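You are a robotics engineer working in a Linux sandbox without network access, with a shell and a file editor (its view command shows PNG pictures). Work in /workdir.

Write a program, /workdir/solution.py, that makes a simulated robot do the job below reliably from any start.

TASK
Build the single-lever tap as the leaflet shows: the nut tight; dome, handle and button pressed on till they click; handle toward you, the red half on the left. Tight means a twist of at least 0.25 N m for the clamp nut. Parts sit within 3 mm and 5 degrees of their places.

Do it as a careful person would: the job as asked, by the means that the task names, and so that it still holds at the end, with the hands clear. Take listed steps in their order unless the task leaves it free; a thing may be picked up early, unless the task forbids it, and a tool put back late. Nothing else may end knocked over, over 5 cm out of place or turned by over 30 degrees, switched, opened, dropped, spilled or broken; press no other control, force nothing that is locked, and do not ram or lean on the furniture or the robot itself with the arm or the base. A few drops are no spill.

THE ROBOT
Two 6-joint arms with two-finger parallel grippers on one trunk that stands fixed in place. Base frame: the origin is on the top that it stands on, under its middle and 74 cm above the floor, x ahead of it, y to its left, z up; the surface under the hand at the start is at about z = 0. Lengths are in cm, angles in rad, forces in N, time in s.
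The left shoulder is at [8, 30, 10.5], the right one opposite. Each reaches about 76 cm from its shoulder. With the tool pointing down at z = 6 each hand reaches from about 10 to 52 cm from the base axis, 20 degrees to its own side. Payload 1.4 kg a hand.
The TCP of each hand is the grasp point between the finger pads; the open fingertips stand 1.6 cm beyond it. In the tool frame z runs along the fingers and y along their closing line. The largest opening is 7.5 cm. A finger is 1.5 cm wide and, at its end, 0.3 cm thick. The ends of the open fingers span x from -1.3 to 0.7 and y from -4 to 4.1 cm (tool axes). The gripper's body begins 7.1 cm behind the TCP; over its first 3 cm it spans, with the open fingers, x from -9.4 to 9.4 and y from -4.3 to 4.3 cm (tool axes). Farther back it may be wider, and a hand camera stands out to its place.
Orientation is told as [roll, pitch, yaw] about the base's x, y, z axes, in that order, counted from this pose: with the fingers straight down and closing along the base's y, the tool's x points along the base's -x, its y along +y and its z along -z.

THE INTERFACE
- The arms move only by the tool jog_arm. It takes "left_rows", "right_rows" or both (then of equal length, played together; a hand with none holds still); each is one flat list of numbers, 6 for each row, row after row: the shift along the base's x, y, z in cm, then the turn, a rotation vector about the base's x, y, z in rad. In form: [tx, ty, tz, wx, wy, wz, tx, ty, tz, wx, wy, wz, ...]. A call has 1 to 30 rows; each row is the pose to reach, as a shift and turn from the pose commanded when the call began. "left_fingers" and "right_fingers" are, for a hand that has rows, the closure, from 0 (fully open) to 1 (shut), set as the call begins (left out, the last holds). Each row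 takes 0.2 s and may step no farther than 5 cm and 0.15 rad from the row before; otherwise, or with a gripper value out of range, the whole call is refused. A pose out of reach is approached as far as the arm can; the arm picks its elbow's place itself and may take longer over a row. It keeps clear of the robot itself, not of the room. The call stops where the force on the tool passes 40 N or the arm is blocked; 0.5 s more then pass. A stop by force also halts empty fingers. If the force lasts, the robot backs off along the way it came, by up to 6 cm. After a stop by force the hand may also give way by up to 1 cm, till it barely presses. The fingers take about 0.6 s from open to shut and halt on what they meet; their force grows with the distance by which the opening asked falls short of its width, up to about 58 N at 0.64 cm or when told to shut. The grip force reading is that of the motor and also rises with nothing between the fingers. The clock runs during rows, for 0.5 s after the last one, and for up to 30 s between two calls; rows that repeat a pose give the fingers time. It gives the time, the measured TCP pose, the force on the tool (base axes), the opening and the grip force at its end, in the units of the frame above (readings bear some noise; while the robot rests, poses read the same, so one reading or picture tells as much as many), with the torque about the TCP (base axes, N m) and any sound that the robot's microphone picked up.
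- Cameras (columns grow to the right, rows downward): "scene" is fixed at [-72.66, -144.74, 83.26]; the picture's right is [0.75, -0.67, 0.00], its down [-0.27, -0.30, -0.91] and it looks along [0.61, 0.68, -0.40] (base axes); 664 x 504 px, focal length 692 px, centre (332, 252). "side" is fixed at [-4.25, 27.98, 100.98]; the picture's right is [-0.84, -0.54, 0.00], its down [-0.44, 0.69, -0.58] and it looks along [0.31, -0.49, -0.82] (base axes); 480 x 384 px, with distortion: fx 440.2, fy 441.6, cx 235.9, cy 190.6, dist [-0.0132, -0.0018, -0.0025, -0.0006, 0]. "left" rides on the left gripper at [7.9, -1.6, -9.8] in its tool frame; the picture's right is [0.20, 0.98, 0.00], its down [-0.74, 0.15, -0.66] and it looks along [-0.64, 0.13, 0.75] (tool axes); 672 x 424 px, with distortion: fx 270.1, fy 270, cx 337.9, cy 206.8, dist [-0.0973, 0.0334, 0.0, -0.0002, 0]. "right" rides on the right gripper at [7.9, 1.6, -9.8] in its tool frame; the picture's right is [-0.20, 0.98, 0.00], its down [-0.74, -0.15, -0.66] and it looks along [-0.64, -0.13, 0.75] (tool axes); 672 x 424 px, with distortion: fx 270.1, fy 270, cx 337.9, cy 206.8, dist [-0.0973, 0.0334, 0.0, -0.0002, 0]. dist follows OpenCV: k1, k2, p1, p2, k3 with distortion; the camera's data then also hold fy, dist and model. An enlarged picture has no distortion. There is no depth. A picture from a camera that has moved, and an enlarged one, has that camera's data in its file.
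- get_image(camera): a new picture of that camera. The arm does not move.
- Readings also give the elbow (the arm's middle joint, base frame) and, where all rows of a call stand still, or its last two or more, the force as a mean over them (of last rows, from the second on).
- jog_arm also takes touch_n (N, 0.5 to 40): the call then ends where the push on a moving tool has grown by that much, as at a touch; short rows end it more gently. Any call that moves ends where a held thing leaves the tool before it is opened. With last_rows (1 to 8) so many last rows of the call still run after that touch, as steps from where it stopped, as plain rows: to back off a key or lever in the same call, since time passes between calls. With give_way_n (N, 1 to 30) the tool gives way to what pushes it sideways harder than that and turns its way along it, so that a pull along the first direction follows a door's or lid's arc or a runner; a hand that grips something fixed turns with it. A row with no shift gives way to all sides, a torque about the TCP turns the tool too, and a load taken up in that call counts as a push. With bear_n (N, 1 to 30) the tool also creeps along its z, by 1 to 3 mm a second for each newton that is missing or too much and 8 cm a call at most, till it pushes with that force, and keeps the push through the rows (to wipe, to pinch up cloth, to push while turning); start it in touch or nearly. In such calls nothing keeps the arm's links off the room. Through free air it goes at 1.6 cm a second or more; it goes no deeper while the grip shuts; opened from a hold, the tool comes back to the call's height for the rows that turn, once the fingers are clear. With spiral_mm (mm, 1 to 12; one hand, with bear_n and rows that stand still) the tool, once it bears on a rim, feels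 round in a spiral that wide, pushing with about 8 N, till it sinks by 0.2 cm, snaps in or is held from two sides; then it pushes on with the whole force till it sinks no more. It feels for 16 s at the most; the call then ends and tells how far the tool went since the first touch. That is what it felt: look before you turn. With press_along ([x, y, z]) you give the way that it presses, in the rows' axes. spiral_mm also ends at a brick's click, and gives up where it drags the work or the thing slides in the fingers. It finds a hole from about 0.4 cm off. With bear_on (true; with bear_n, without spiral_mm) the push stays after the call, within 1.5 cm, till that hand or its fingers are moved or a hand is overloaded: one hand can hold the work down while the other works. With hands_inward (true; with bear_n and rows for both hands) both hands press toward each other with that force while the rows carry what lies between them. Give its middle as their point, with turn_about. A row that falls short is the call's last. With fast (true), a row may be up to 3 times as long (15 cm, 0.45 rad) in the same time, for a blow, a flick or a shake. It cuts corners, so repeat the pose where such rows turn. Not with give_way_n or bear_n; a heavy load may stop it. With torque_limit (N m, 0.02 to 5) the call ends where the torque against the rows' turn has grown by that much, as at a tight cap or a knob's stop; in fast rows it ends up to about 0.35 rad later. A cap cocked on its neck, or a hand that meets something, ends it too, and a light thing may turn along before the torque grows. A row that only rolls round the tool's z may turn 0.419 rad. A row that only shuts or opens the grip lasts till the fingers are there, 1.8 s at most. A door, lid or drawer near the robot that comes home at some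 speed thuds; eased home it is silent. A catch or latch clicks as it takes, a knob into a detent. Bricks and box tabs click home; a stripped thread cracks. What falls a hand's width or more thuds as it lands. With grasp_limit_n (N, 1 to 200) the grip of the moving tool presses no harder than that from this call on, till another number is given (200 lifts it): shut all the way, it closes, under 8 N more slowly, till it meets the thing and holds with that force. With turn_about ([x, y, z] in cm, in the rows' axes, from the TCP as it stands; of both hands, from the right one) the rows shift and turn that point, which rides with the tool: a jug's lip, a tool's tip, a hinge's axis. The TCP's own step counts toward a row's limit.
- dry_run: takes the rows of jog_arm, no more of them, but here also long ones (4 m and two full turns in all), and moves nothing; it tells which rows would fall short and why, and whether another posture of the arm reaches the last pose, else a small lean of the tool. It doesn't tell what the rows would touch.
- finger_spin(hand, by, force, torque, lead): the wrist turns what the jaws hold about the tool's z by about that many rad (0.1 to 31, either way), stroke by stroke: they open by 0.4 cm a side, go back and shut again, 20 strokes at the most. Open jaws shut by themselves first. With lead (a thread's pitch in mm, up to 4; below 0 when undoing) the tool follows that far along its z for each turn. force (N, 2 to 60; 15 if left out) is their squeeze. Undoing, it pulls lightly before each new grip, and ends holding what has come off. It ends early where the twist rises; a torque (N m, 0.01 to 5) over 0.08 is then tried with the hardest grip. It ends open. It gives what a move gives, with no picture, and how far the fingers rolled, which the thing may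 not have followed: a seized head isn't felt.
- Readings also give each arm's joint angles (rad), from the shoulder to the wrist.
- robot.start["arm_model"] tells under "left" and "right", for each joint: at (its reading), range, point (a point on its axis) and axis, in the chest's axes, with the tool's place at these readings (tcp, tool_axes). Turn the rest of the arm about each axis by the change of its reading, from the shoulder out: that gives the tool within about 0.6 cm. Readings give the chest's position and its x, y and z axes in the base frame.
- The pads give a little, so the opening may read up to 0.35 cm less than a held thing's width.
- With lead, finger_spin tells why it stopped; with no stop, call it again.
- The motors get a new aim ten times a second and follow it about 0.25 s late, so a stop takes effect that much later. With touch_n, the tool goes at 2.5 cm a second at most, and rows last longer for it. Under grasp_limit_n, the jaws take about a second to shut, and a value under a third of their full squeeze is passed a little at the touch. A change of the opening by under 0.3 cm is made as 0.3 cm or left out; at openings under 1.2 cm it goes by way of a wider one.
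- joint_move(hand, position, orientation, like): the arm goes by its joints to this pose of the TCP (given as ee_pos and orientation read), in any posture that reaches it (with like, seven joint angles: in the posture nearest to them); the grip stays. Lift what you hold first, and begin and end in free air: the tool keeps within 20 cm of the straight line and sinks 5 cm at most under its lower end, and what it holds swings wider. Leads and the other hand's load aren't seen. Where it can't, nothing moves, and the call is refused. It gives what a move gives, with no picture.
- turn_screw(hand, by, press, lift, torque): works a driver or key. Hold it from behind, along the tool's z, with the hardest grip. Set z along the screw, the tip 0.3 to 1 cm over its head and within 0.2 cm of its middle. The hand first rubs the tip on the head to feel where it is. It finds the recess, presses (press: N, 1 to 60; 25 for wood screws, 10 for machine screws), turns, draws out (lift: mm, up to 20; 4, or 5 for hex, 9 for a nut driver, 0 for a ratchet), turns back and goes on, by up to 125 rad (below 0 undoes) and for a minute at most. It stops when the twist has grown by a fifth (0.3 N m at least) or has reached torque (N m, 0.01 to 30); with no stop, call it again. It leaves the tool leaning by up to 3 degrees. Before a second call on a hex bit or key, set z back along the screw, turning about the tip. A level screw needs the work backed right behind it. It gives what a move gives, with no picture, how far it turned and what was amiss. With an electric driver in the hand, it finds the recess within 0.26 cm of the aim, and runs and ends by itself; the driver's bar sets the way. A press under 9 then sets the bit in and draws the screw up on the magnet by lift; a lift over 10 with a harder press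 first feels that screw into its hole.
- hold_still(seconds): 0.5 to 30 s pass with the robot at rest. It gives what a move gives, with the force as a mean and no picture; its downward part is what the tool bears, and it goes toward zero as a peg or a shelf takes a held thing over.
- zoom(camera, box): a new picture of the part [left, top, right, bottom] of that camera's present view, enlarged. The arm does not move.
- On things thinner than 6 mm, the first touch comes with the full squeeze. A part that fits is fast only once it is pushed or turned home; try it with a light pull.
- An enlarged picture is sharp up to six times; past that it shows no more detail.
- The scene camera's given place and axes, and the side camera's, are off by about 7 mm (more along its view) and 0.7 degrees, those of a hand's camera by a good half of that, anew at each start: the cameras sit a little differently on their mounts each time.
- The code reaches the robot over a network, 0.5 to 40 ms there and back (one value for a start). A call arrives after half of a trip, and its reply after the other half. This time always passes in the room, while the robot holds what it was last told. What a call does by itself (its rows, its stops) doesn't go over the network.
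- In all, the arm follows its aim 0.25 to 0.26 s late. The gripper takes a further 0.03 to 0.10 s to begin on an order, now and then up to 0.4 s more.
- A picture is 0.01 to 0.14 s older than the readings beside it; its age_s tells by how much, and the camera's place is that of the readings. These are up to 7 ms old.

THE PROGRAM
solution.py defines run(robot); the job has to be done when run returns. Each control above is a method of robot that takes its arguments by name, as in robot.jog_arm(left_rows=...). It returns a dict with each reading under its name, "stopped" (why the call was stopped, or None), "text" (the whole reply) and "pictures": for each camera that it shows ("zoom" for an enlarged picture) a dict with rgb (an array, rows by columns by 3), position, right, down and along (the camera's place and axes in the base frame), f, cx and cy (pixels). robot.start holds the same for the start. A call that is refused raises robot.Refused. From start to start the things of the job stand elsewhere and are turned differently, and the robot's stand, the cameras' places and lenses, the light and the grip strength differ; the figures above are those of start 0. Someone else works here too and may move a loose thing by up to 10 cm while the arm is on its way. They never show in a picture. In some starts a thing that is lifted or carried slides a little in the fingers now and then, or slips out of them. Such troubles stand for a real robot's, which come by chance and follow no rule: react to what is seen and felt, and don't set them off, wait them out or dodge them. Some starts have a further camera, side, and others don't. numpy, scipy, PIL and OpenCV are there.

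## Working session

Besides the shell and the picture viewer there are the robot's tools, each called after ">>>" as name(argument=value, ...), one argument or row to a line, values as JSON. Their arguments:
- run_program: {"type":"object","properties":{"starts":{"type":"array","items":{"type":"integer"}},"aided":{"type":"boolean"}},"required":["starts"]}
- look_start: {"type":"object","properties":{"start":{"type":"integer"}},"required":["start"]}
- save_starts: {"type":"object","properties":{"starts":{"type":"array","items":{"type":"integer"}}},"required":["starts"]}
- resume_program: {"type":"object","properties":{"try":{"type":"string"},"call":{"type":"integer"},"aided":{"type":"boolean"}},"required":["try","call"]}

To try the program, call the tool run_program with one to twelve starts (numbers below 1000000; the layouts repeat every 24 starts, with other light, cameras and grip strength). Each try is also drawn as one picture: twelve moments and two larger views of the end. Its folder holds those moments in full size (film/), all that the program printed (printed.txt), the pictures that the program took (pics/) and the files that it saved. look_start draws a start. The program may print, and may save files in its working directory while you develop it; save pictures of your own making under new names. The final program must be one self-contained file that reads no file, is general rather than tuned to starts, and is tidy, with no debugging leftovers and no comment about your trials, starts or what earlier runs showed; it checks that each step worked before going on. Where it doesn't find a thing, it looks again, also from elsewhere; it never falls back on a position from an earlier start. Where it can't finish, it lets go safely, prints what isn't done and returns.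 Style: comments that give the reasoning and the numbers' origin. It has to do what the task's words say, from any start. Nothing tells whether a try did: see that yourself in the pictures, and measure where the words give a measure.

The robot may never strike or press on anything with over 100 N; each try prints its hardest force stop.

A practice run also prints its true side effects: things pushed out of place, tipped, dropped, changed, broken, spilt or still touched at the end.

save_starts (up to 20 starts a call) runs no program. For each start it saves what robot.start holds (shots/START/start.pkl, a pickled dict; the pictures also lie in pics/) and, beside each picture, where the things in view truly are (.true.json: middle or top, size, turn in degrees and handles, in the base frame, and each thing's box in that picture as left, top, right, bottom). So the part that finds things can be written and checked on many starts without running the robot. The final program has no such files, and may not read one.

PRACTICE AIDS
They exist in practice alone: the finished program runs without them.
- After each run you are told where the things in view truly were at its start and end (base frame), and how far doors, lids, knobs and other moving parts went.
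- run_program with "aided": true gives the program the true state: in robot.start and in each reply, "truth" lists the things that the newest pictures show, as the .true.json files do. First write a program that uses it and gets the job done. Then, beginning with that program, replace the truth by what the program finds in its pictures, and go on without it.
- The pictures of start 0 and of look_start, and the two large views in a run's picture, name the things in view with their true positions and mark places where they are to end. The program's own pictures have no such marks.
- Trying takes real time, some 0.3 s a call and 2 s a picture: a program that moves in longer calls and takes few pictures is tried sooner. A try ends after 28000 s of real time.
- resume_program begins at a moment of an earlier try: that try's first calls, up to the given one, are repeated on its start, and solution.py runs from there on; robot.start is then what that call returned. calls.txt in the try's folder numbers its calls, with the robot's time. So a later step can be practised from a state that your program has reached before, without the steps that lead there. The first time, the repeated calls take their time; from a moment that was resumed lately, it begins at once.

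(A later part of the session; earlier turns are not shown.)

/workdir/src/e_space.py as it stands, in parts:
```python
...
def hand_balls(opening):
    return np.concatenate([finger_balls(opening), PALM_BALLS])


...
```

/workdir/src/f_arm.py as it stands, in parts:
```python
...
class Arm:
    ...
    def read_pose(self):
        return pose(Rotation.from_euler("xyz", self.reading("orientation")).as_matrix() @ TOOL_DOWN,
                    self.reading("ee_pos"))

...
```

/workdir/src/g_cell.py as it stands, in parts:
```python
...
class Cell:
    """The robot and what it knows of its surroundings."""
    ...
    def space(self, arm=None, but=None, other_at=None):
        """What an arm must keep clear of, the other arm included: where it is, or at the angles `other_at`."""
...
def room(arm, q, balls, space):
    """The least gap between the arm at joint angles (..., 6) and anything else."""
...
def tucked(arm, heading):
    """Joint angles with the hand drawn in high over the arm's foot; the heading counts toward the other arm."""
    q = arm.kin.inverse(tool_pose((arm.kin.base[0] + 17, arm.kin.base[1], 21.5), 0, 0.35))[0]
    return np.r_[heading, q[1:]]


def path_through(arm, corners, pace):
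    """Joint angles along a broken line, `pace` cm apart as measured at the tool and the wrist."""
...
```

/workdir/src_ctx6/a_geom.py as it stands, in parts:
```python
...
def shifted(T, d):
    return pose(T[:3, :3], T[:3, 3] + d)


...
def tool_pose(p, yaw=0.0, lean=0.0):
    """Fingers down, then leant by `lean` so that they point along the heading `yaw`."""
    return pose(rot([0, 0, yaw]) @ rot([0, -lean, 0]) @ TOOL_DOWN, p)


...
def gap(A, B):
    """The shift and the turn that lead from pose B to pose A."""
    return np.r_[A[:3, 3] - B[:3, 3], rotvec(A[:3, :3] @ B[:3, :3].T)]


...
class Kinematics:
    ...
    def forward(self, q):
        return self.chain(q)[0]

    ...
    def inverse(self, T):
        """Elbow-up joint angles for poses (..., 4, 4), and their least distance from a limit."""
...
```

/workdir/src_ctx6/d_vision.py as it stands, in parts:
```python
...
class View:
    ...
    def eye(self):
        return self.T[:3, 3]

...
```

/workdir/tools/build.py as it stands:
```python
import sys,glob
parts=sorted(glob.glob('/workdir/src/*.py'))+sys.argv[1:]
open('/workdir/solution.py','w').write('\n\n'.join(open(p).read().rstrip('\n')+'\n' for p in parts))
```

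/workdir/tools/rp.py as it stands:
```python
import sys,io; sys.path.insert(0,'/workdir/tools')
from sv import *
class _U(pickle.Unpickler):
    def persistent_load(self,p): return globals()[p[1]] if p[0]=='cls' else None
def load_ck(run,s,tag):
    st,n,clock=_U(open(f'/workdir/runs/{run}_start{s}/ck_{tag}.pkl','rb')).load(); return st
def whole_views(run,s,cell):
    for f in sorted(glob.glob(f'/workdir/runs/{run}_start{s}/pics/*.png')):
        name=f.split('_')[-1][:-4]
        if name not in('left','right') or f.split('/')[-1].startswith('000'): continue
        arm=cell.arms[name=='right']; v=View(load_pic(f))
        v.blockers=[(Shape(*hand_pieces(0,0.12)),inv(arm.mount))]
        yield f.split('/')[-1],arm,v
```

View /tmp/m.png

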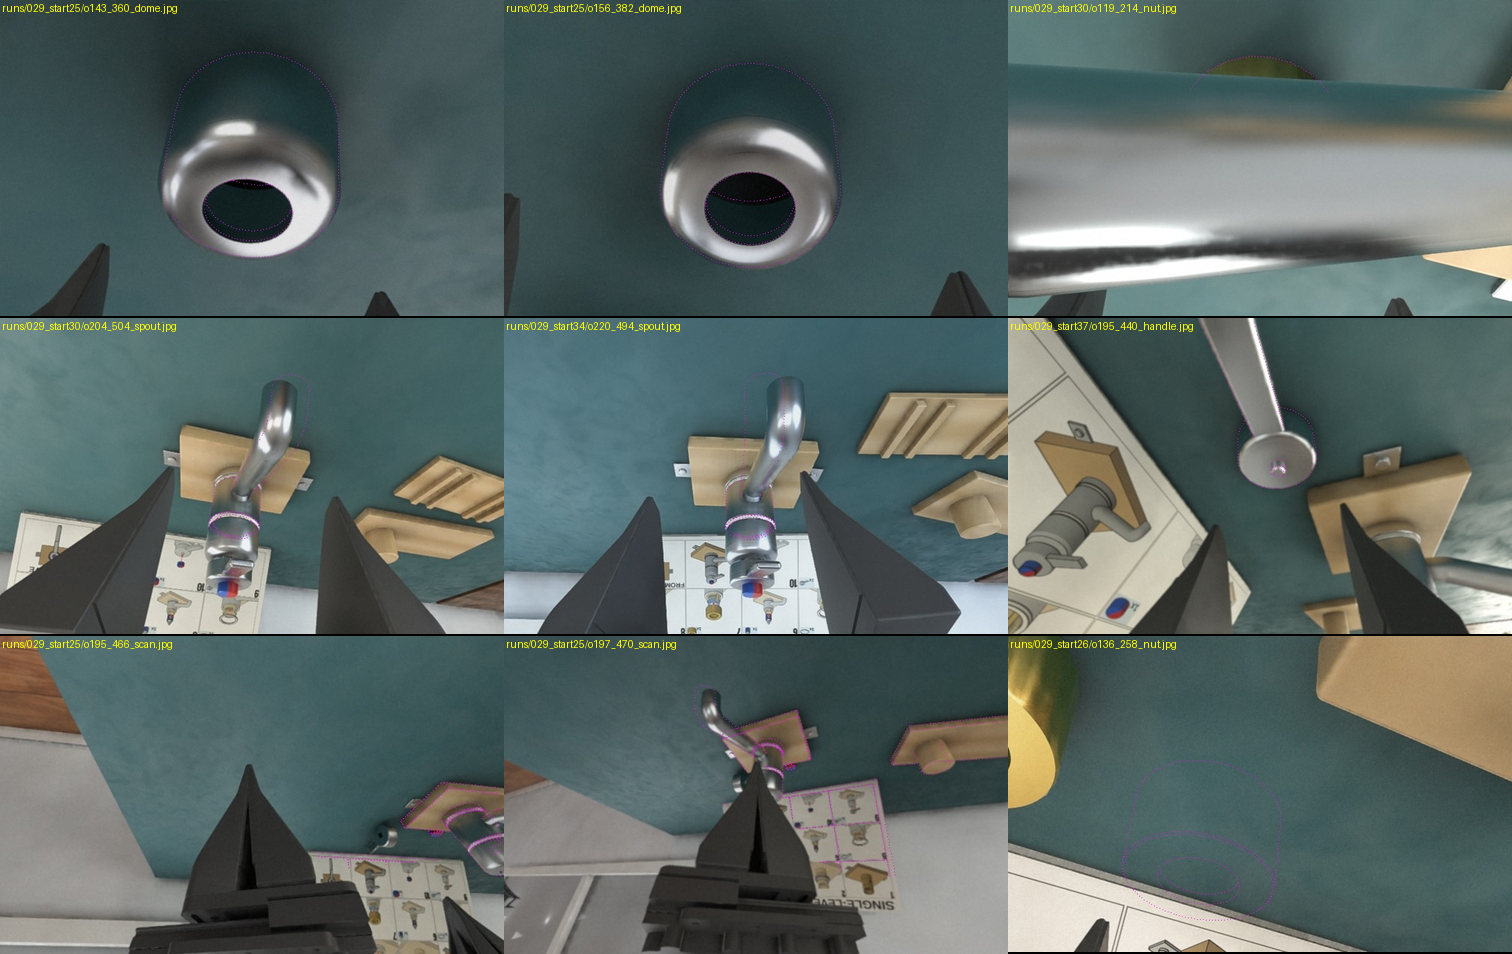

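```bash
cd /workdir && grep "plan spout\|LET_GO spout\|gripped\|RESULT advance spout" runs/029_start29/out.txt | awk '{k=$3 $4 $5 $7 $8; if(k!=p)print; p=k}' | cut -c1-150 | sed -n 3,40p; echo; n=$(grep -n "===== advance spout" runs/029_start33/out.txt | head -1 | cut -d: -f1); sed -n "$n,+48p" runs/029_start33/out.txt | grep -v "SCAN" | cut -c1-170
```

```text
[91 130s] plan spout left cost 7.4 VIA lean 1.32 open 3.9 at [63.09 31.04] target [ 22.4  -15.74   2.75   2.52]
[95 144s] plan spout left cost 7.3 VIA lean 1.32 open 3.9 at [63.27 30.3 ] target [ 22.4  -15.74   2.75   2.52]
[106 170s] gripped True 2.02 51.3 [-0.22  0.69  1.36  0.63  1.07 -0.82] [-0.03  0.12 -0.01 -0.24  0.04 -0.06]
[116 196s] LET_GO spout [ 22.54 -16.19   3.25]
[119 200s] plan spout left cost 4.6 VIA lean 0.86 open 3.9 at [ 22.48 -16.28] target [ 22.4  -15.62   0.94   2.09]
[130 226s] gripped True 2.02 51.9 [ 1.07  0.21  2.23 -0.06  1.2   0.37] [-0.06  0.06  0.01  0.11 -0.01  0.14]
[142 257s] LET_GO spout [43.58 23.82  2.45]
[146 262s] plan spout left cost 5.3 VIA lean 0.86 open 3.9 at [43.64 23.74] target [ 22.4  -15.62   0.94   2.09]
[149 270s] plan spout left cost 4.8 VIA lean 0.86 open 3.9 at [44.33 23.71] target [ 22.4  -15.62   0.94   2.09]
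[159 295s] gripped True 2.02 51.7 [-0.15 -0.14  2.58  0.02  1.03  0.17] [-0.02  0.07  0.04  0.13 -0.17 -0.09]
[169 319s] LET_GO spout [ 22.37 -16.14   3.1 ]
[173 325s] plan spout left cost 4.6 VIA lean 0.86 open 3.9 at [ 22.33 -16.21] target [ 22.4  -15.62   0.94   2.09]
[184 352s] gripped True 2.04 51.8 [ 1.05  0.21  2.23 -0.06  1.18  0.34] [ 0.01 -0.05 -0.03 -0.09  0.14 -0.05]
[195 376s] LET_GO spout [ 18.13 -17.39   2.85]
[199 382s] plan spout left cost 4.6 VIA lean 0.86 open 3.9 at [ 18.09 -17.47] target [ 22.4  -15.62   0.94   2.09]
[210 408s] gripped True 2.04 52.0 [ 1.    0.42  1.88  0.37  0.84 -0.18] [-0.03  0.04  0.01  0.11 -0.29 -0.43]
[220 429s] LET_GO spout [ 18.03 -17.46   2.88]
[224 434s] plan spout left cost 4.6 VIA lean 0.86 open 3.9 at [ 18.05 -17.5 ] target [ 22.4  -15.62   0.94   2.09]
[235 462s] gripped True 2.04 52.0 [ 1.    0.4   1.91  0.35  0.84 -0.17] [ 0.05 -0.1  -0.05  0.33 -0.06 -0.15]
[246 490s] LET_GO spout [43.16 15.78  2.41]
[250 495s] plan spout left cost 5.1 VIA lean 0.86 open 3.9 at [43.16 15.92] target [ 22.4  -15.62   0.94   2.09]
[253 503s] plan spout left cost 4.8 VIA lean 0.86 open 3.9 at [43.23 16.03] target [ 22.4  -15.62   0.94   2.09]
[262 526s] gripped True 2.02 52.0 [ 0.26 -0.22  2.67 -0.13  1.38  0.54] [ 0.02  0.03  0.03  0.01  0.04 -0.16]
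[273 550s] LET_GO spout [43.11 23.62  2.6 ]
[277 556s] plan spout left cost 4.8 VIA lean 0.86 open 3.9 at [43.16 23.63] target [ 22.4  -15.62   0.94   2.09]
[280 564s] plan spout left cost 4.7 VIA lean 0.86 open 3.9 at [44.   23.54] target [ 22.4  -15.62   0.94   2.09]
[288 584s] gripped True 2.02 51.9 [-0.11 -0.18  2.62 -0.01  1.09  0.23] [-0.02  0.03  0.02 -0.21  0.39 -0.2 ]
[298 605s] LET_GO spout [43.33 23.59  2.72]
[302 611s] plan spout left cost 4.8 VIA lean 0.86 open 3.9 at [43.4  23.65] target [ 22.4  -15.62   0.94   2.09]
[311 634s] gripped True 2.02 52.5 [-0.11 -0.18  2.62 -0.    1.08  0.22] [ 0.04 -0.05 -0.02 -0.14 -0.07 -0.17]
[322 660s] LET_GO spout [20.67 -6.33  2.87]
[326 665s] plan spout left cost 4.7 VIA lean 0.94 open 3.9 at [20.64 -6.4 ] target [41.62 11.6   0.94  2.62]
[335 692s] gripped True 2.04 52.0 [ 0.88 -0.09  2.53  0.04  1.02  0.14] [-0.03 -0.07 -0.06 -0.08  0.07  0.02]
[347 720s] LET_GO spout [43.37 23.92  2.55]
[351 726s] plan spout left cost 4.7 VIA lean 0.86 open 3.9 at [43.32 23.99] target [ 22.4  -15.62   0.94   2.09]
[363 757s] gripped True 2.02 52.3 [-0.15 -0.17  2.61  0.03  1.04  0.17] [ 0.06  0.01  0.04 -0.02  0.26  0.09]
[373 781s] LET_GO spout [ 17.71 -17.15   3.16]
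[377 787s] plan spout left cost 4.6 VIA lean 0.86 open 3.9 at [ 17.89 -17.11] target [ 22.4  -15.62   0.94   2.09]

[106 155s] ===== advance spout
[106 155s] plan spout left cost 1.5 final lean 0.48 open 7.3 at [51.66 25.63] target [-0.    0.    3.35  0.  ]
[106 155s] plan spout left cost 1.5 final lean 0.48 open 7.3 at [51.66 25.63] target [-0.    0.    3.35  0.  ]
[107 160s] view spout left [46.72 36.87 16.03] lean 0.35
[109 160s]    fit spout score 0.82 n 260 surprise 1 [-0.    0.05 -0.15 -0.2  -0.55  2.56] LOCATE o70
[109 160s] located spout off 0.22 [51.71 25.27  1.25]
[109 160s]    TRUE tap spout [55.7, 31.9, 5.8] yaw 152.0 tilt 1 [1.1, 10.6]
[109 160s] plan spout left cost 1.5 final lean 0.48 open 7.3 at [51.71 25.27] target [-0.    0.    3.35  0.  ]
[109 160s] GRIP spout left cost 1.5 final lean 0.48 open 7.3 at [51.71 25.27] target [-0.    0.    3.35  0.  ]
[112 167s]   steady [-0.02 -0.05  0.01  0.05 -0.04  0.03]
[113 167s]    fit spout score 0.93 n 403 surprise 5 [-0.29  0.4   0.08  2.57  0.37  2.28] LOCATE o71
[113 167s] located spout off 0.77 [51.42 25.6   1.45]
[113 167s]    TRUE tap spout [55.7, 31.9, 5.8] yaw 152.0 tilt 1 [1.1, 10.6]
[114 170s]   steady [ 0.04  0.02 -0.06 -0.12  0.15 -0.03]
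[115 170s]    fit spout score 0.92 n 365 surprise 1 [ 0.02 -0.08  0.17  0.27 -0.06  1.97] LOCATE o72
[115 170s] located spout off 0.08 [51.43 25.52  1.41]
[115 170s]    TRUE tap spout [55.7, 31.9, 5.8] yaw 152.0 tilt 1 [1.1, 10.6]
[116 173s]   steady [-0.02 -0.03  0.17  0.16 -0.17 -0.01]
[117 176s]   steady [ 0.05 -0.04  0.06 -0.07 -0.05  0.06]
[118 179s]   steady [ 0.05 -0.    0.11 -0.02 -0.14 -0.11]
[119 181s] gripped True 5.43 59.1 [ 0.02  0.65  1.25  1.04  1.13 -1.12] [-0.03 -0.03  0.01 -0.28 -0.05  0.05]
[121 186s]   steady [ 0.06  0.22 -0.2   0.51 -0.17  0.05]
[122 186s]    fit spout score 0.38 n 429 surprise 2 [ 0.03 -0.1   0.13 -1.42 -0.23  0.87]  o73
[122 186s]    fit spout score 0.82 n 400 surprise 10 [-0.15  0.23 -1.83  5.78  3.18  0.26]  o74
[122 186s]    TRUE tap spout [55.9, 32.2, 9.2] yaw 152.0 tilt 10 [3.0, 15.4]
[122 186s] APPROACH spout
[124 190s]    fit spout score 0.30 n 514 surprise 1 [ 0.17  0.   -0.03  0.07 -1.84 -0.64]  o75
[124 190s]    fit spout score 0.47 n 560 surprise 1 [ 0.34  0.04  0.21  0.39 -6.13 -3.7 ]  o76
[124 190s]    fit tap score 0.81 n 554 surprise 0 [-0.01  0.02 -0.01  0.   -0.03 -0.02]  o77
[124 190s]   see z 14.83 [-0.28 -0.29 -0.72 -0.92 -0.34] F [0.1, 0.4, -2.0] M [-0.11, 0.02, 0.01] op 5.40
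[125 194s]   steady [-0.23 -0.21  0.26 -0.37 -0.49 -0.09]
[126 194s]    fit spout score 0.27 n 596 surprise 2 [ 0.1   0.05 -0.14  0.38  0.22 -0.46]  o78
[126 194s]    fit spout score 0.35 n 708 surprise 0 [ 0.22  0.01 -0.07  0.26 -3.55 -0.59]  o79
[126 194s]    fit tap score 0.76 n 564 surprise 0 [ 0.    0.03 -0.01 -0.06  0.02  0.02]  o80
[126 194s]   see z 12.06 [-0.19 -0.29 -0.32 -0.51 -0.11] F [-0.5, 0.6, -2.3] M [-0.14, -0.05, 0.0] op 5.40
[126 194s] done approach True
[126 194s]    TRUE tap spout [34.3, 25.3, 12.2] yaw -130.0 tilt 59 [2.6, 21.8]
[126 194s] SLIDE_ON spout 10.3
[127 197s]   steady [-0.02  0.02  0.06 -0.06 -0.14  0.12]
[128 197s]    fit spout score 0.26 n 584 surprise 1 [ 0.01 -0.01 -0.06  0.12  0.49  0.57]  o81
[128 197s]    fit spout score 0.30 n 667 surprise 5 [-0.05 -0.07 -0.29  0.1   0.34  0.05]  o82
[128 197s]    fit tap score 0.80 n 629 surprise 0 [-0.02  0.03  0.    0.03  0.    0.  ]  o83
[128 197s]   see z 10.75 [ 0.02 -0.01 -0.08 -0.15  0.12] F [-0.1, 0.4, -2.6] M [-0.13, -0.07, -0.02] op 5.40
[129 201s]   play to 10.20 F 4 turn 0.00: z 9.84 [-0.01 -0.02  0.01  0.49 -0.04] F [-0.9, 0.5, -1.8] M [-0.13, -0.09, -0.02] op 5.36
[130 203s]   play to 8.34 F 0 turn 0.00: z 9.33 [ 1.14 -0.06 -0.32 -2.8   0.01] F [1.0, 0.3, 2.4] M [-0.12, -0.04, -0.02] op 5.36
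[131 205s]   play to 7.83 F 0 turn 0.00: z 9.24 [ 1.33 -0.01 -0.5  -3.61  0.06] F [0.9, -0.7, 3.2] M [-0.06, -0.02, -0.02] op 5.36
[132 205s]    fit spout score 0.27 n 581 surprise 14 [-0.21 -0.1  -0.37 -0.06  0.02  0.3 ]  o84
[132 205s]    fit spout score 0.40 n 607 surprise 4 [ 0.04  0.07 -0.67  1.05  1.34  0.91]  o85
```

```bash
cd /workdir && sed -n '/130 226s\] gripped/,/142 257s\] LET_GO/p' runs/029_start29/out.txt | cut -c1-150; sed -n '/184 352s\] gripped/,/195 376s\] LET_GO/p' runs/029_start29/out.txt | cut -c1-150 | head -8; cat src/e_space.py
```

```text
[130 226s] gripped True 2.02 51.9 [ 1.07  0.21  2.23 -0.06  1.2   0.37] [-0.06  0.06  0.01  0.11 -0.01  0.14]
[132 232s]   steady [-0.01 -0.42  0.82 -1.67 -0.24 -0.29]
[133 232s]    fit spout score 0.72 n 112 surprise 5 [ 0.2  -0.16  0.1   1.04 -0.15  0.11]  o67
[133 232s]    fit spout score 0.85 n 117 surprise 2 [-0.52 -0.43 -0.85  0.4   4.03 -3.04]  o68
[133 232s]    TRUE tap spout [17.5, -9.2, 9.6] yaw 135.0 tilt 92 [5.4, 13.8]
[133 232s] PUT_DOWN spout
[135 237s]    fit spout score 0.66 n 114 surprise 0 [-0.01 -0.05 -0.   -0.45  0.24 -0.44]  o69
[135 237s]    fit spout score 0.67 n 109 surprise 0 [-0.06  0.06  0.11  1.05 -0.08 -0.22]  o70
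[135 237s]    TRUE tap spout [33.9, 25.7, 8.2] yaw 85.0 tilt 93 [4.9, 11.4]
[136 240s]   steady [ 0.39  0.35 -0.26  0.19  0.38 -0.16]
[137 243s]   steady [-0.09 -0.02 -0.1   0.07 -0.07 -0.06]
[138 246s]   steady [ 0.02 -0.05 -0.02  0.03  0.01 -0.01]
[139 249s]   steady [ 0.06 -0.06  0.04 -0.15 -0.07 -0.22]
[140 251s]   steady [ 0.   -0.02 -0.06 -0.07  0.   -0.06]
[141 254s]   steady [ 0.28 -0.14  0.26  0.14 -1.   -0.37]
[142 257s]   steady [ 0.66 -0.06  0.64 -0.24 -1.99 -0.4 ]
[142 257s] LET_GO spout [43.58 23.82  2.45]
[184 352s] gripped True 2.04 51.8 [ 1.05  0.21  2.23 -0.06  1.18  0.34] [ 0.01 -0.05 -0.03 -0.09  0.14 -0.05]
[186 357s]   steady [ 0.13 -0.41  0.57 -1.5  -0.38 -0.19]
[187 357s]    fit spout score 0.75 n 115 surprise 4 [-0.15 -0.11 -0.16 -0.5  -0.15 -0.22]  o81
[187 357s]    TRUE tap spout [18.2, -8.9, 9.5] yaw 134.0 tilt 92 [5.3, 13.7]
[187 357s] PUT_DOWN spout
[189 360s]    fit spout score 0.76 n 112 surprise 1 [-0.01 -0.01  0.11 -0.47 -0.98 -0.06]  o82
[189 360s]    TRUE tap spout [18.0, -7.6, 7.1] yaw 134.0 tilt 89 [3.5, 10.8]
[190 363s]   steady [-0.18  0.16 -0.1   0.43 -0.17 -0.11]
# ----------------------------------------------------------------- free space
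# A solid is (pose, half sizes, whether it is round about its z, radius of a skin round it).
def cuboid(lo, hi, T=np.eye(4)):
    return T @ pose(p=np.add(lo, hi) / 2), np.subtract(hi, lo) / 2, False, 0.0


def drum(r, z0, z1):
    return pose(p=(0, 0, (z0 + z1) / 2)), np.array([r, 1e3, (z1 - z0) / 2]), True, 0.0


def capsule(a, b, r):
    z = unit(np.subtract(b, a))
    x = unit(np.cross(z, [0.3, 0.5, 0.8]))
    T = pose(np.stack([x, np.cross(z, x), z], 1), np.add(a, b) / 2)
    return T, np.array([0, 0, norm(np.subtract(b, a)) / 2]), False, r


TUBE = [(x, 0, z) for x, z in (SPOUT_PATH[k] for k in (1, 2, 3, 6, 9))]
# The tube's straight part rises by 0.46 rad.
TUBE_AXES = rot([0, -0.46, 0])
SOLIDS = {
    "base ring": [drum(2.9, 0, 1.1)],
    "glide ring": [drum(2.76, 0, 0.4)],
    "spout": [drum(2.75, 0, 4.76)] + [capsule(a, b, 1.05) for a, b in zip(TUBE, TUBE[1:])],
    "cartridge": [drum(1.75, 0, 3.4), drum(1.2, 0, 4.6), drum(0.64, 0, 6.0),
                  cuboid((1.6, -0.25, 0.2), (2.01, 0.25, 3.27))],
    "nut": [drum(2.4, 0, 2.6)],
    "dome": [drum(2.75, 0, 3.63)],
    "handle": [drum(2.25, 0, 1.98), drum(0.4, 0, 2.56), cuboid((1.5, -0.8, -0.3), (8.62, 0.8, 0.3), LEVER)],
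    "button": [drum(1, 0, 1)],
    "tap": [cuboid((-5.5, -7, 0), (5.5, 7, BOARD_TOP)), cuboid((-1.3, -9.4, 0), (1.3, 9.4, 0.6)),
            drum(2.1, 0, BODY_TOP)],
    "peg board": [cuboid((-4, -4.5, 0), (18, 4.5, 1.2)), drum(1.9, 0, 5.8)],
    "ribbed board": [cuboid((-8.5, -3.5, 0), (8.5, 3.5, 0.8))]
    + [cuboid((x - 0.4, -3.3, 0), (x + 0.4, 3.3, 1.6)) for x in (-5.7, -3.3, 3.3, 5.7)],
    # The sheet with 1 cm to spare, and the stand behind it.
    "leaflet": [cuboid((-3, -22, 0), (1, 22, 30.7), SHEET), cuboid((-20, -22, 0), (-6, 22, 13))],
}


def solids_at(kind, T):
    return [(T @ A, *rest) for A, *rest in SOLIDS[kind]]


class Space:
    """Distances from balls (x, y, z, radius) to a set of solids."""

    def __init__(self, solids):
        poses, half, self.round, skin = (np.array(column) for column in zip(*solids))
        self.axes, self.places = poses[:, :3, :3].astype(np.float32), poses[:, :3, 3].astype(np.float32)
        self.half, self.skin = half.astype(np.float32), skin.astype(np.float32)

    def distance(self, P):
        flat, best = P.reshape(-1, 3).astype(np.float32), np.inf
        for axes, place, half, is_round, skin in zip(self.axes, self.places, self.half, self.round, self.skin):
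            x, y, z = np.abs(axes.T @ (flat - place).T)
            x, y, z = (np.sqrt(x * x + y * y) if is_round else x) - half[0], y - half[1], z - half[2]
            outside = np.sqrt(np.maximum(x, 0) ** 2 + np.maximum(y, 0) ** 2 + np.maximum(z, 0) ** 2)
            best = np.minimum(best, outside + np.minimum(np.maximum(np.maximum(x, y), z), 0) - skin)
        return best.reshape(P.shape[:-1])

    def clearance(self, balls):
        return (self.distance(balls[..., :3]) - balls[..., 3]).min(-1)


def finger_balls(opening):
    """Balls that fill the fingers; they grow toward the palm, where the hand's place is less sure."""
    table, balls = np.array(FINGER[::-1]), []
    for z in (1.45, 0.9, 0.2, -0.7, -1.8, -3.2, -4.7, -6.2):
        x0, x1, inner, outer = (np.interp(z, table[:, 0], table[:, k]) for k in (1, 2, 3, 4))
        r, spare = (outer - inner) / 2, 0.08 * (1.45 - z)
        for x in np.linspace(x0 + r, x1 - r, int((x1 - x0) / (0.45 + 1.5 * r)) + 2):
            balls += [(x, side * (opening / 2 + inner + r + spare), z, r + spare) for side in (1, -1)]
    return np.array(balls)


# Palm, gripper motor, camera bracket and camera, from the robot's description and its pictures.
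PALM_BALLS = np.array([(x, y, -8.7, 1.9) for x in (-7.8, -5.2, -2.7, -0.2) for y in (-4.2, -1.4, 1.4, 4.2)]
                      + [(-4.4, 0, -12.5, 3.6), (4.3, 0, -11.8, 1.6), (8.6, -1.3, -10.6, 2.3), (8.6, 1.3, -10.6, 2.3)])


def hand_balls(opening):
    return np.concatenate([finger_balls(opening), PALM_BALLS])


def part_balls(kind, T):
    points = apply(T, shape_of(kind, 12).vertices)
    if kind in ("spout", "handle"):
        points = np.concatenate([points[::3], apply(T, shape_of(kind, 12).surface_points(1.6)[0])])
    _, first = np.unique(np.round(points / 1.2), axis=0, return_index=True)
    return np.c_[points[first], np.full(len(first), 0.1)]


def carried(T, balls):
    """Balls given in tool axes, for tool poses (..., 4, 4)."""
    P = balls[:, :3] @ np.swapaxes(T[..., :3, :3], -1, -2) + T[..., None, :3, 3]
    return np.concatenate([P, np.broadcast_to(balls[:, 3:], P.shape[:-1] + (1,))], -1)


def link_balls(points):
    """Balls along an arm's links, from the points of Kinematics.chain."""
    rows = [(0, 1, 0.35, 4.5), (0, 1, 0.7, 4.5), (1, 2, 0, 5.2), (1, 2, 0.25, 4.8), (1, 2, 0.5, 4.3),
            (1, 2, 0.75, 4.3), (2, 3, 0, 4.8), (3, 4, 0, 4.2), (3, 4, 0.7, 3.8)]
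    a, b, t, r = (np.array(column) for column in zip(*rows))
    P = points[..., a, :] * (1 - t[:, None]) + points[..., b, :] * t[:, None]
    return np.concatenate([P, np.broadcast_to(r[:, None], P.shape[:-1] + (1,))], -1)


def arm_rods(kin, q):
    """Rods (from, to, radius) round an arm's links, its wrist motors and its hand camera."""
    T, (shoulder, elbow, wrist, centre, motor) = kin.chain(q)
    return [(np.append(kin.base, 0), shoulder, 4.5), (shoulder, elbow, 4.0), (elbow, wrist, 4.5),
            (wrist, centre, 3.5), (centre, motor, 3.3), (apply(T, (-2, 0, -13)), apply(T, (8.8, 0, -10.6)), 1.0),
            (apply(T, (8.8, -1.7, -10.8)), apply(T, (8.8, 1.7, -10.8)), 1.8)]


def own_clearance(kin, points, balls):
    """How far balls (..., n, 4) stay from the arm's own foot and upper arm."""
    foot = np.broadcast_to(np.append(kin.base, 0), points[..., 0, :].shape)
    best = np.inf
    for a, b, r in ((foot, points[..., 0, :], 5.0), (points[..., 0, :], points[..., 1, :], 3.5)):
        d, to = (b - a)[..., None, :], balls[..., :3] - a[..., None, :]
        t = np.clip((to * d).sum(-1, keepdims=True) / (d * d).sum(-1, keepdims=True), 0, 1)
        best = np.minimum(best, (np.linalg.norm(to - t * d, axis=-1) - r - balls[..., 3]).min(-1))
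    return best
```

```bash
cd /workdir && n=$(grep -n "===== advance base" runs/029_start31/out.txt | head -1 | cut -d: -f1); sed -n "$n,\$p" runs/029_start31/out.txt | grep  "GRIP\|steady\|TEXT\|SNAP\|SETB" | cut -c1-190 | head -60
```

```text
[61 71s] GRIP base ring right cost 3.3 final lean 0.15 open 6.7 at [  3.61 -15.83] target [ 0.   0.   1.8 -0. ]
[62 76s]   TEXT jog_arm right hand out of reach, approached as far as the arm can: row 16 (row 16: the arm would meet the robot's body; short by 0.8 cm and 0.035 rad)
[63 77s]   TEXT jog_arm right hand out of reach, approached as far as the arm can: row 2 (row 2: the arm would meet the robot's body; short by 0.8 cm and 0.035 rad)
[63 77s]   steady [ 0.14  0.35  0.65  1.31 -0.96 -0.24]
[65 78s]   TEXT jog_arm right hand out of reach, approached as far as the arm can: row 2 (row 2: the arm would meet the robot's body; short by 1.4 cm and 0.017 rad)
[65 78s]   steady [ 0.26  0.33  2.44  1.35 -1.12  0.34]
[66 79s]   TEXT jog_arm right hand out of reach, approached as far as the arm can: row 2 (row 2: the arm would meet the robot's body; short by 1.3 cm and 0.017 rad)
[66 79s]   steady [ 0.26  0.33  2.45  1.36 -1.12  0.34]
[66 79s] SETBACK the hand doesn't get to its place
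[69 83s] GRIP base ring right cost 6.5 final lean 0.30 open 6.7 at [  3.57 -15.9 ] target [ 0.    0.    1.8  -2.62]
[70 87s]   TEXT jog_arm right hand out of reach, approached as far as the arm can: row 12 (row 12: the arm would meet the robot's body; short by 0.4 cm and 0.035 rad)
[71 88s]   TEXT jog_arm right hand out of reach, approached as far as the arm can: row 2 (row 2: the arm would meet the robot's body; short by 0.6 cm and 0.052 rad)
[71 88s]   steady [-0.05 -0.15  0.29  0.06 -0.53 -0.  ]
[73 89s]   TEXT jog_arm right hand out of reach, approached as far as the arm can: row 2 (row 2: the arm would meet the robot's body; short by 1.1 cm and 0.052 rad)
[73 89s]   steady [-0.   -0.2   1.9  -1.49 -0.75 -0.32]
[74 90s]   TEXT jog_arm right hand out of reach, approached as far as the arm can: row 1 (row 1: the arm would meet the robot's body; short by 0.7 cm and 0.035 rad)
[74 90s]   steady [ 0.01 -0.21  1.89 -1.49 -0.91 -0.23]
[74 90s] SETBACK the hand doesn't get to its place
[82 112s] GRIP base ring right cost 7.7 final lean 0.36 open 7.5 at [  3.48 -15.83] target [-0.    0.    1.8   1.57]
[83 118s]   TEXT jog_arm right hand out of reach, approached as far as the arm can: row 20 (row 20: the arm would meet the robot's body; short by 1.0 cm and 0.017 rad)
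[84 119s]   TEXT jog_arm right hand out of reach, approached as far as the arm can: row 1 (row 1: the arm would meet the robot's body; short by 0.5 cm and 0.017 rad)
[84 119s]   steady [-0.35  0.23  1.2   0.38  0.75  0.38]
[86 120s]   TEXT jog_arm right hand out of reach, approached as far as the arm can: row 1 (row 1: the arm would meet the robot's body; short by 0.6 cm and 0.017 rad)
[86 120s]   steady [-0.54  0.19  3.07  0.19  0.66 -0.58]
[87 120s]   TEXT jog_arm right hand out of reach, approached as far as the arm can: row 1 (row 1: the arm would meet the robot's body; short by 0.6 cm and 0.017 rad)
[87 120s]   steady [-0.54  0.19  3.08  0.19  0.67 -0.58]
[87 120s] SETBACK the hand doesn't get to its place
[91 133s] GRIP base ring left cost 5.9 final lean 0.72 open 6.7 at [  2.53 -15.69] target [-0.   -0.    1.8  -2.36]
[93 139s]   steady [ 0.02 -0.   -0.1   0.01 -0.03  0.  ]
[95 142s]   steady [-0.06  0.02  0.05  0.23  0.16 -0.12]
[96 143s]   TEXT jog_arm left hand out of reach, approached as far as the arm can: row 3 (row 3: the arm would meet the robot's body; short by 0.4 cm and 0.017 rad)
[96 143s]   steady [0.01 0.04 1.65 0.17 0.15 0.07]
[99 143s] SNAP blocked o56 [ 1.47  0.53  1.57  0.75  0.9  -1.03] F [0.7, -0.6, 1.7] M [0.03, 0.02, 0.0]
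[100 144s] SETBACK the fingers met something on their way to the base ring
[104 156s] GRIP base ring right cost 7.7 final lean 0.24 open 6.7 at [  3.64 -15.81] target [-0.    0.    1.8   1.57]
[105 162s]   TEXT jog_arm right hand out of reach, approached as far as the arm can: row 18 (row 18: the arm would meet the robot's body; short by 1.1 cm and 0.017 rad)
[106 162s]   TEXT jog_arm right hand out of reach, approached as far as the arm can: row 1 (row 1: the arm would meet the robot's body; short by 0.3 cm and 0.017 rad)
[106 162s]   steady [-0.33  0.63  1.06  1.3   0.57 -0.3 ]
[108 163s]   TEXT jog_arm right hand out of reach, approached as far as the arm can: row 1 (row 1: the arm would meet the robot's body; short by 0.5 cm and 0.017 rad)
[108 163s]   steady [-0.33  0.63  3.02  1.18  0.64  1.18]
[109 164s]   TEXT jog_arm right hand out of reach, approached as far as the arm can: row 1 (row 1: the arm would meet the robot's body; short by 0.5 cm and 0.017 rad)
[109 164s]   steady [-0.33  0.63  3.03  1.19  0.64  1.18]
[109 164s] SETBACK the hand doesn't get to its place
[112 170s] GRIP base ring right cost 11.3 final lean 0.24 open 6.7 at [  3.58 -15.86] target [-0.    0.    1.8   1.57]
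[113 176s]   TEXT jog_arm right hand out of reach, approached as far as the arm can: row 20 (row 20: the arm would meet the robot's body; short by 1.0 cm and 0.017 rad)
[114 176s]   TEXT jog_arm right hand out of reach, approached as far as the arm can: row 1 (row 1: the arm would meet the robot's body; short by 0.5 cm and 0.035 rad)
[114 176s]   steady [-0.23  0.38  0.98  1.15  0.92  0.15]
[116 177s]   TEXT jog_arm right hand out of reach, approached as far as the arm can: row 1 (row 1: the arm would meet the robot's body; short by 0.5 cm and 0.017 rad)
[116 177s]   steady [-0.26  0.35  2.93  1.    0.92 -0.34]
[117 178s]   TEXT jog_arm right hand out of reach, approached as far as the arm can: row 1 (row 1: the arm would meet the robot's body; short by 0.5 cm and 0.017 rad)
[117 178s]   steady [-0.26  0.35  2.93  1.01  0.92 -0.34]
[117 178s] SETBACK the hand doesn't get to its place
[121 190s] GRIP base ring left cost 10.4 final lean 0.72 open 6.7 at [  2.61 -15.64] target [-0.   -0.    1.8  -2.36]
[123 195s]   steady [ 0.14  0.05 -0.2  -0.03  0.38 -0.19]
[125 198s]   steady [-0.01 -0.01 -0.02  0.11 -0.14 -0.08]
[126 200s]   TEXT jog_arm left hand out of reach, approached as far as the arm can: row 3 (row 3: the arm would meet the robot's body; short by 1.3 cm and 0.035 rad)
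[126 200s]   steady [-0.27  0.19  2.17  0.32 -0.14  0.4 ]
[129 200s] SNAP blocked o66 [ 1.47  0.57  1.47  0.89  0.87 -1.17] F [1.5, -0.1, 0.6] M [0.0, 0.03, -0.01]
[130 201s] SETBACK the fingers met something on their way to the base ring
[134 213s] GRIP base ring right cost 14.6 final lean 0.30 open 6.7 at [  3.64 -15.87] target [ 0.    0.    1.8  -2.62]
```

View /workdir/runs/029_start31/film.png

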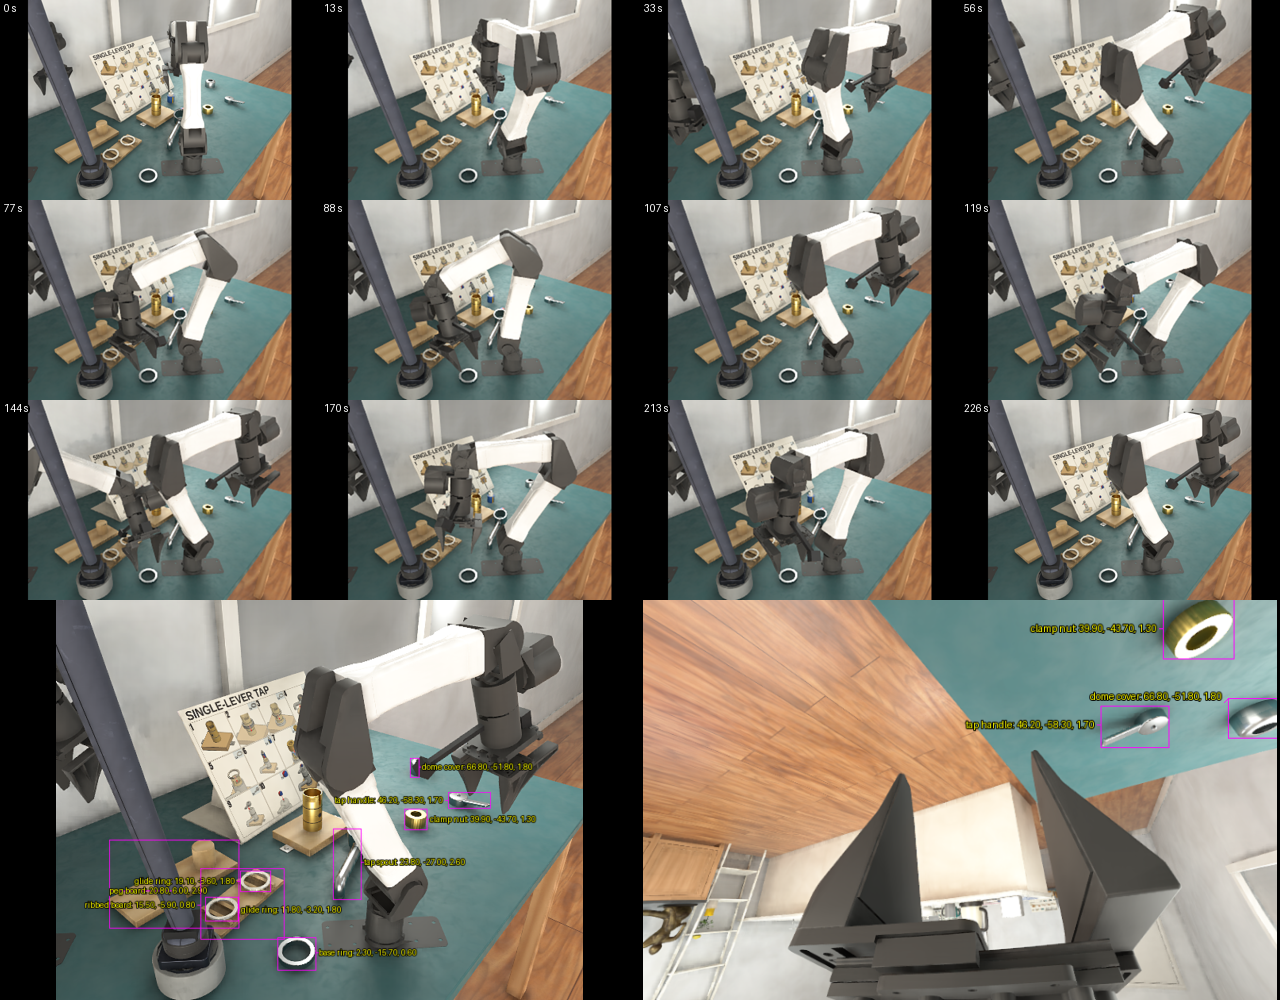

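```bash
cd /workdir && cat > exp/probe.py <<'E'
def run(robot):
    cell=Cell(robot); _S['cell']=cell; rng=np.random.default_rng(1); out=[]
    for arm in cell.arms:
        up = arm.kin.inverse(shifted(arm.read_pose(), (-1.5, 0, 4)))[0]
        arm.run(path_through(arm, [arm.aim, up, tucked(arm, up[0])], 3.2)[0], opening=6.7)
    arm=cell.arms[1]; n=0
    for arm,count in ((cell.arms[1],420),(cell.arms[0],200)):
      n=0
      while n<count:
        near=rng.random()<.5
        p=np.array([2.3,-15.7,2.0]) if near else np.array([rng.uniform(-6,20),rng.uniform(-24,12),rng.uniform(1,10)])
        T=tool_pose(p,rng.uniform(-3.2,3.2),rng.uniform(-.4,.85))
        q,m=arm.kin.inverse(T)
        if m<.05: continue
        if room(arm,q,hand_balls(6.7),cell.space(arm))<-1.0: continue
        top=tucked(arm,q[0]); top[5]=q[5]; mid=q-.35*np.eye(6)[1]
        qs=[arm.aim+(top-arm.aim)*t for t in (.25,.5,.75,1)]+[top+(mid-top)*t for t in (.5,1)]+[mid+(q-mid)*t for t in (.5,1)]
        rows=np.concatenate([gap(A,arm.sent) for A in arm.kin.forward(np.array(qs))]).tolist()
        try: r=robot.dry_run(**{arm.name+'_rows':rows})['text']
        except robot.Refused as e: r='REFUSED '+str(e)
        out.append((arm.name,q,np.array(qs),r,near)); n+=1
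    pickle.dump(out,open('probe.pkl','wb'))
E
python tools/build.py exp/dev.py exp/probe.py; sed -n '/^def tool_pose/,/^def /p' src/a_geom.py
```

```text
def tool_pose(p, yaw=0.0, lean=0.0):
    """Fingers down, then leant by `lean` so that they point along the heading `yaw`."""
    return pose(rot([0, 0, yaw]) @ rot([0, -lean, 0]) @ TOOL_DOWN, p)


def blend(A, B, t):
```

>>> run_program(
  starts=[7],
  aided=true,
)

```text
start 7: the program ran to its end; ended at 33 s after 622 calls; force stops 0; side effects: none; picture: runs/030_start7/film.png
truly, at the start (base frame, cm): base ring middle [2.3, -15.7, 0.6], turned -159.0 degrees; glide ring middle [11.8, -3.2, 1.8], turned 53.0 degrees; tap spout middle [23.8, -27.0, 2.6], turned -112.0 degrees; glide ring middle [19.1, -8.6, 1.8], turned 53.0 degrees; tap cartridge middle [50.5, -28.1, 3.0], turned -65.0 degrees; clamp nut middle [39.9, -43.7, 1.3], turned -60.0 degrees; dome cover middle [66.8, -51.8, 1.8], turned -165.0 degrees; tap handle middle [46.2, -58.3, 1.7], turned -59.0 degrees; red and blue button middle [42.0, -32.4, 0.5], turned 75.0 degrees; single-lever tap leaflet middle [55.9, -10.9, 13.3], turned -39.0 degrees; peg board middle [20.8, 6.0, 2.9], turned -45.0 degrees; ribbed board middle [15.5, -5.9, 0.8], turned -37.0 degrees
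truly, at the end (base frame, cm): base ring middle [2.3, -15.7, 0.6], turned -159.0 degrees; glide ring middle [11.8, -3.2, 1.8], turned 53.0 degrees; tap spout middle [23.8, -27.0, 2.6], turned -112.0 degrees; glide ring middle [19.1, -8.6, 1.8], turned 53.0 degrees; tap cartridge middle [50.5, -28.1, 3.0], turned -65.0 degrees; clamp nut middle [39.9, -43.7, 1.3], turned -60.0 degrees; dome cover middle [66.8, -51.8, 1.8], turned -165.0 degrees; tap handle middle [46.2, -58.3, 1.7], turned -59.0 degrees; red and blue button middle [42.0, -32.4, 0.5], turned 75.0 degrees; peg board middle [20.8, 6.0, 2.9], turned -45.0 degrees; ribbed board middle [15.5, -5.9, 0.8], turned -37.0 degrees; single-lever tap leaflet middle [55.9, -10.9, 13.3], turned -39.0 degrees
```

```bash
cd /workdir && cat > /tmp/a.py <<'E'
import sys,re; sys.path.insert(0,'/workdir/tools')
from rp import *
import collections
out=pickle.load(open('/workdir/runs/030_start7/probe.pkl','rb'))
for o in out[:6]: print(o[0],o[4],o[3][:420].replace('\n',' | '))
print(collections.Counter(re.sub(r'-?[\d.]+','N',o[3])[:130] for o in out).most_common(8))
E
python /tmp/a.py
```

```text
right False every row is in reach
right True right hand would fall short: row 8 (row 8: the arm would meet the robot's body; short by 2.7 cm and 0.175 rad; no clear posture reaches the last pose from here)
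right True right hand would fall short: row 7, 8 (row 7: the arm would meet the robot's body; short by 1.3 cm and 0.087 rad; no clear posture reaches the last pose from here)
right True right hand would fall short: row 7, 8 (row 7: the arm would meet the robot's body; short by 1.8 cm and 0.14 rad; no clear posture reaches the last pose from here)
right False every row is in reach
right True right hand would fall short: row 8 (row 8: the arm would meet the robot's body; short by 2.1 cm and 0.14 rad; no clear posture reaches the last pose from here; it does with the tool turned by [-0.401, 0.349, 0.0] rad about the base axes)
[('every row is in reach', 271), ("right hand would fall short: row N (row N: the arm would meet the robot's body; short by N cm and N rad; no clear posture reaches ", 91), ("right hand would fall short: row N, N (row N: the arm would meet the robot's body; short by N cm and N rad; no clear posture reach", 68), ("left hand would fall short: row N (row N: the arm would meet the robot's body; short by N cm and N rad; no clear posture reaches t", 48), ("left hand would fall short: row N, N, N, N (row N: the arm would meet the robot's body; short by N cm and N rad; no clear posture ", 34), ('right hand would fall short: row N, N, N, N, N (row N: joint N at its end (N is at the shoulder); short by N cm and N rad; no clea', 21), ('right hand would fall short: row N, N (row N: joint N at its end (N is at the shoulder); short by N cm and N rad; no clear posture', 19), ('right hand would fall short: row N, N, N (row N: joint N at its end (N is at the shoulder); short by N cm and N rad; no clear post', 12)]
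```

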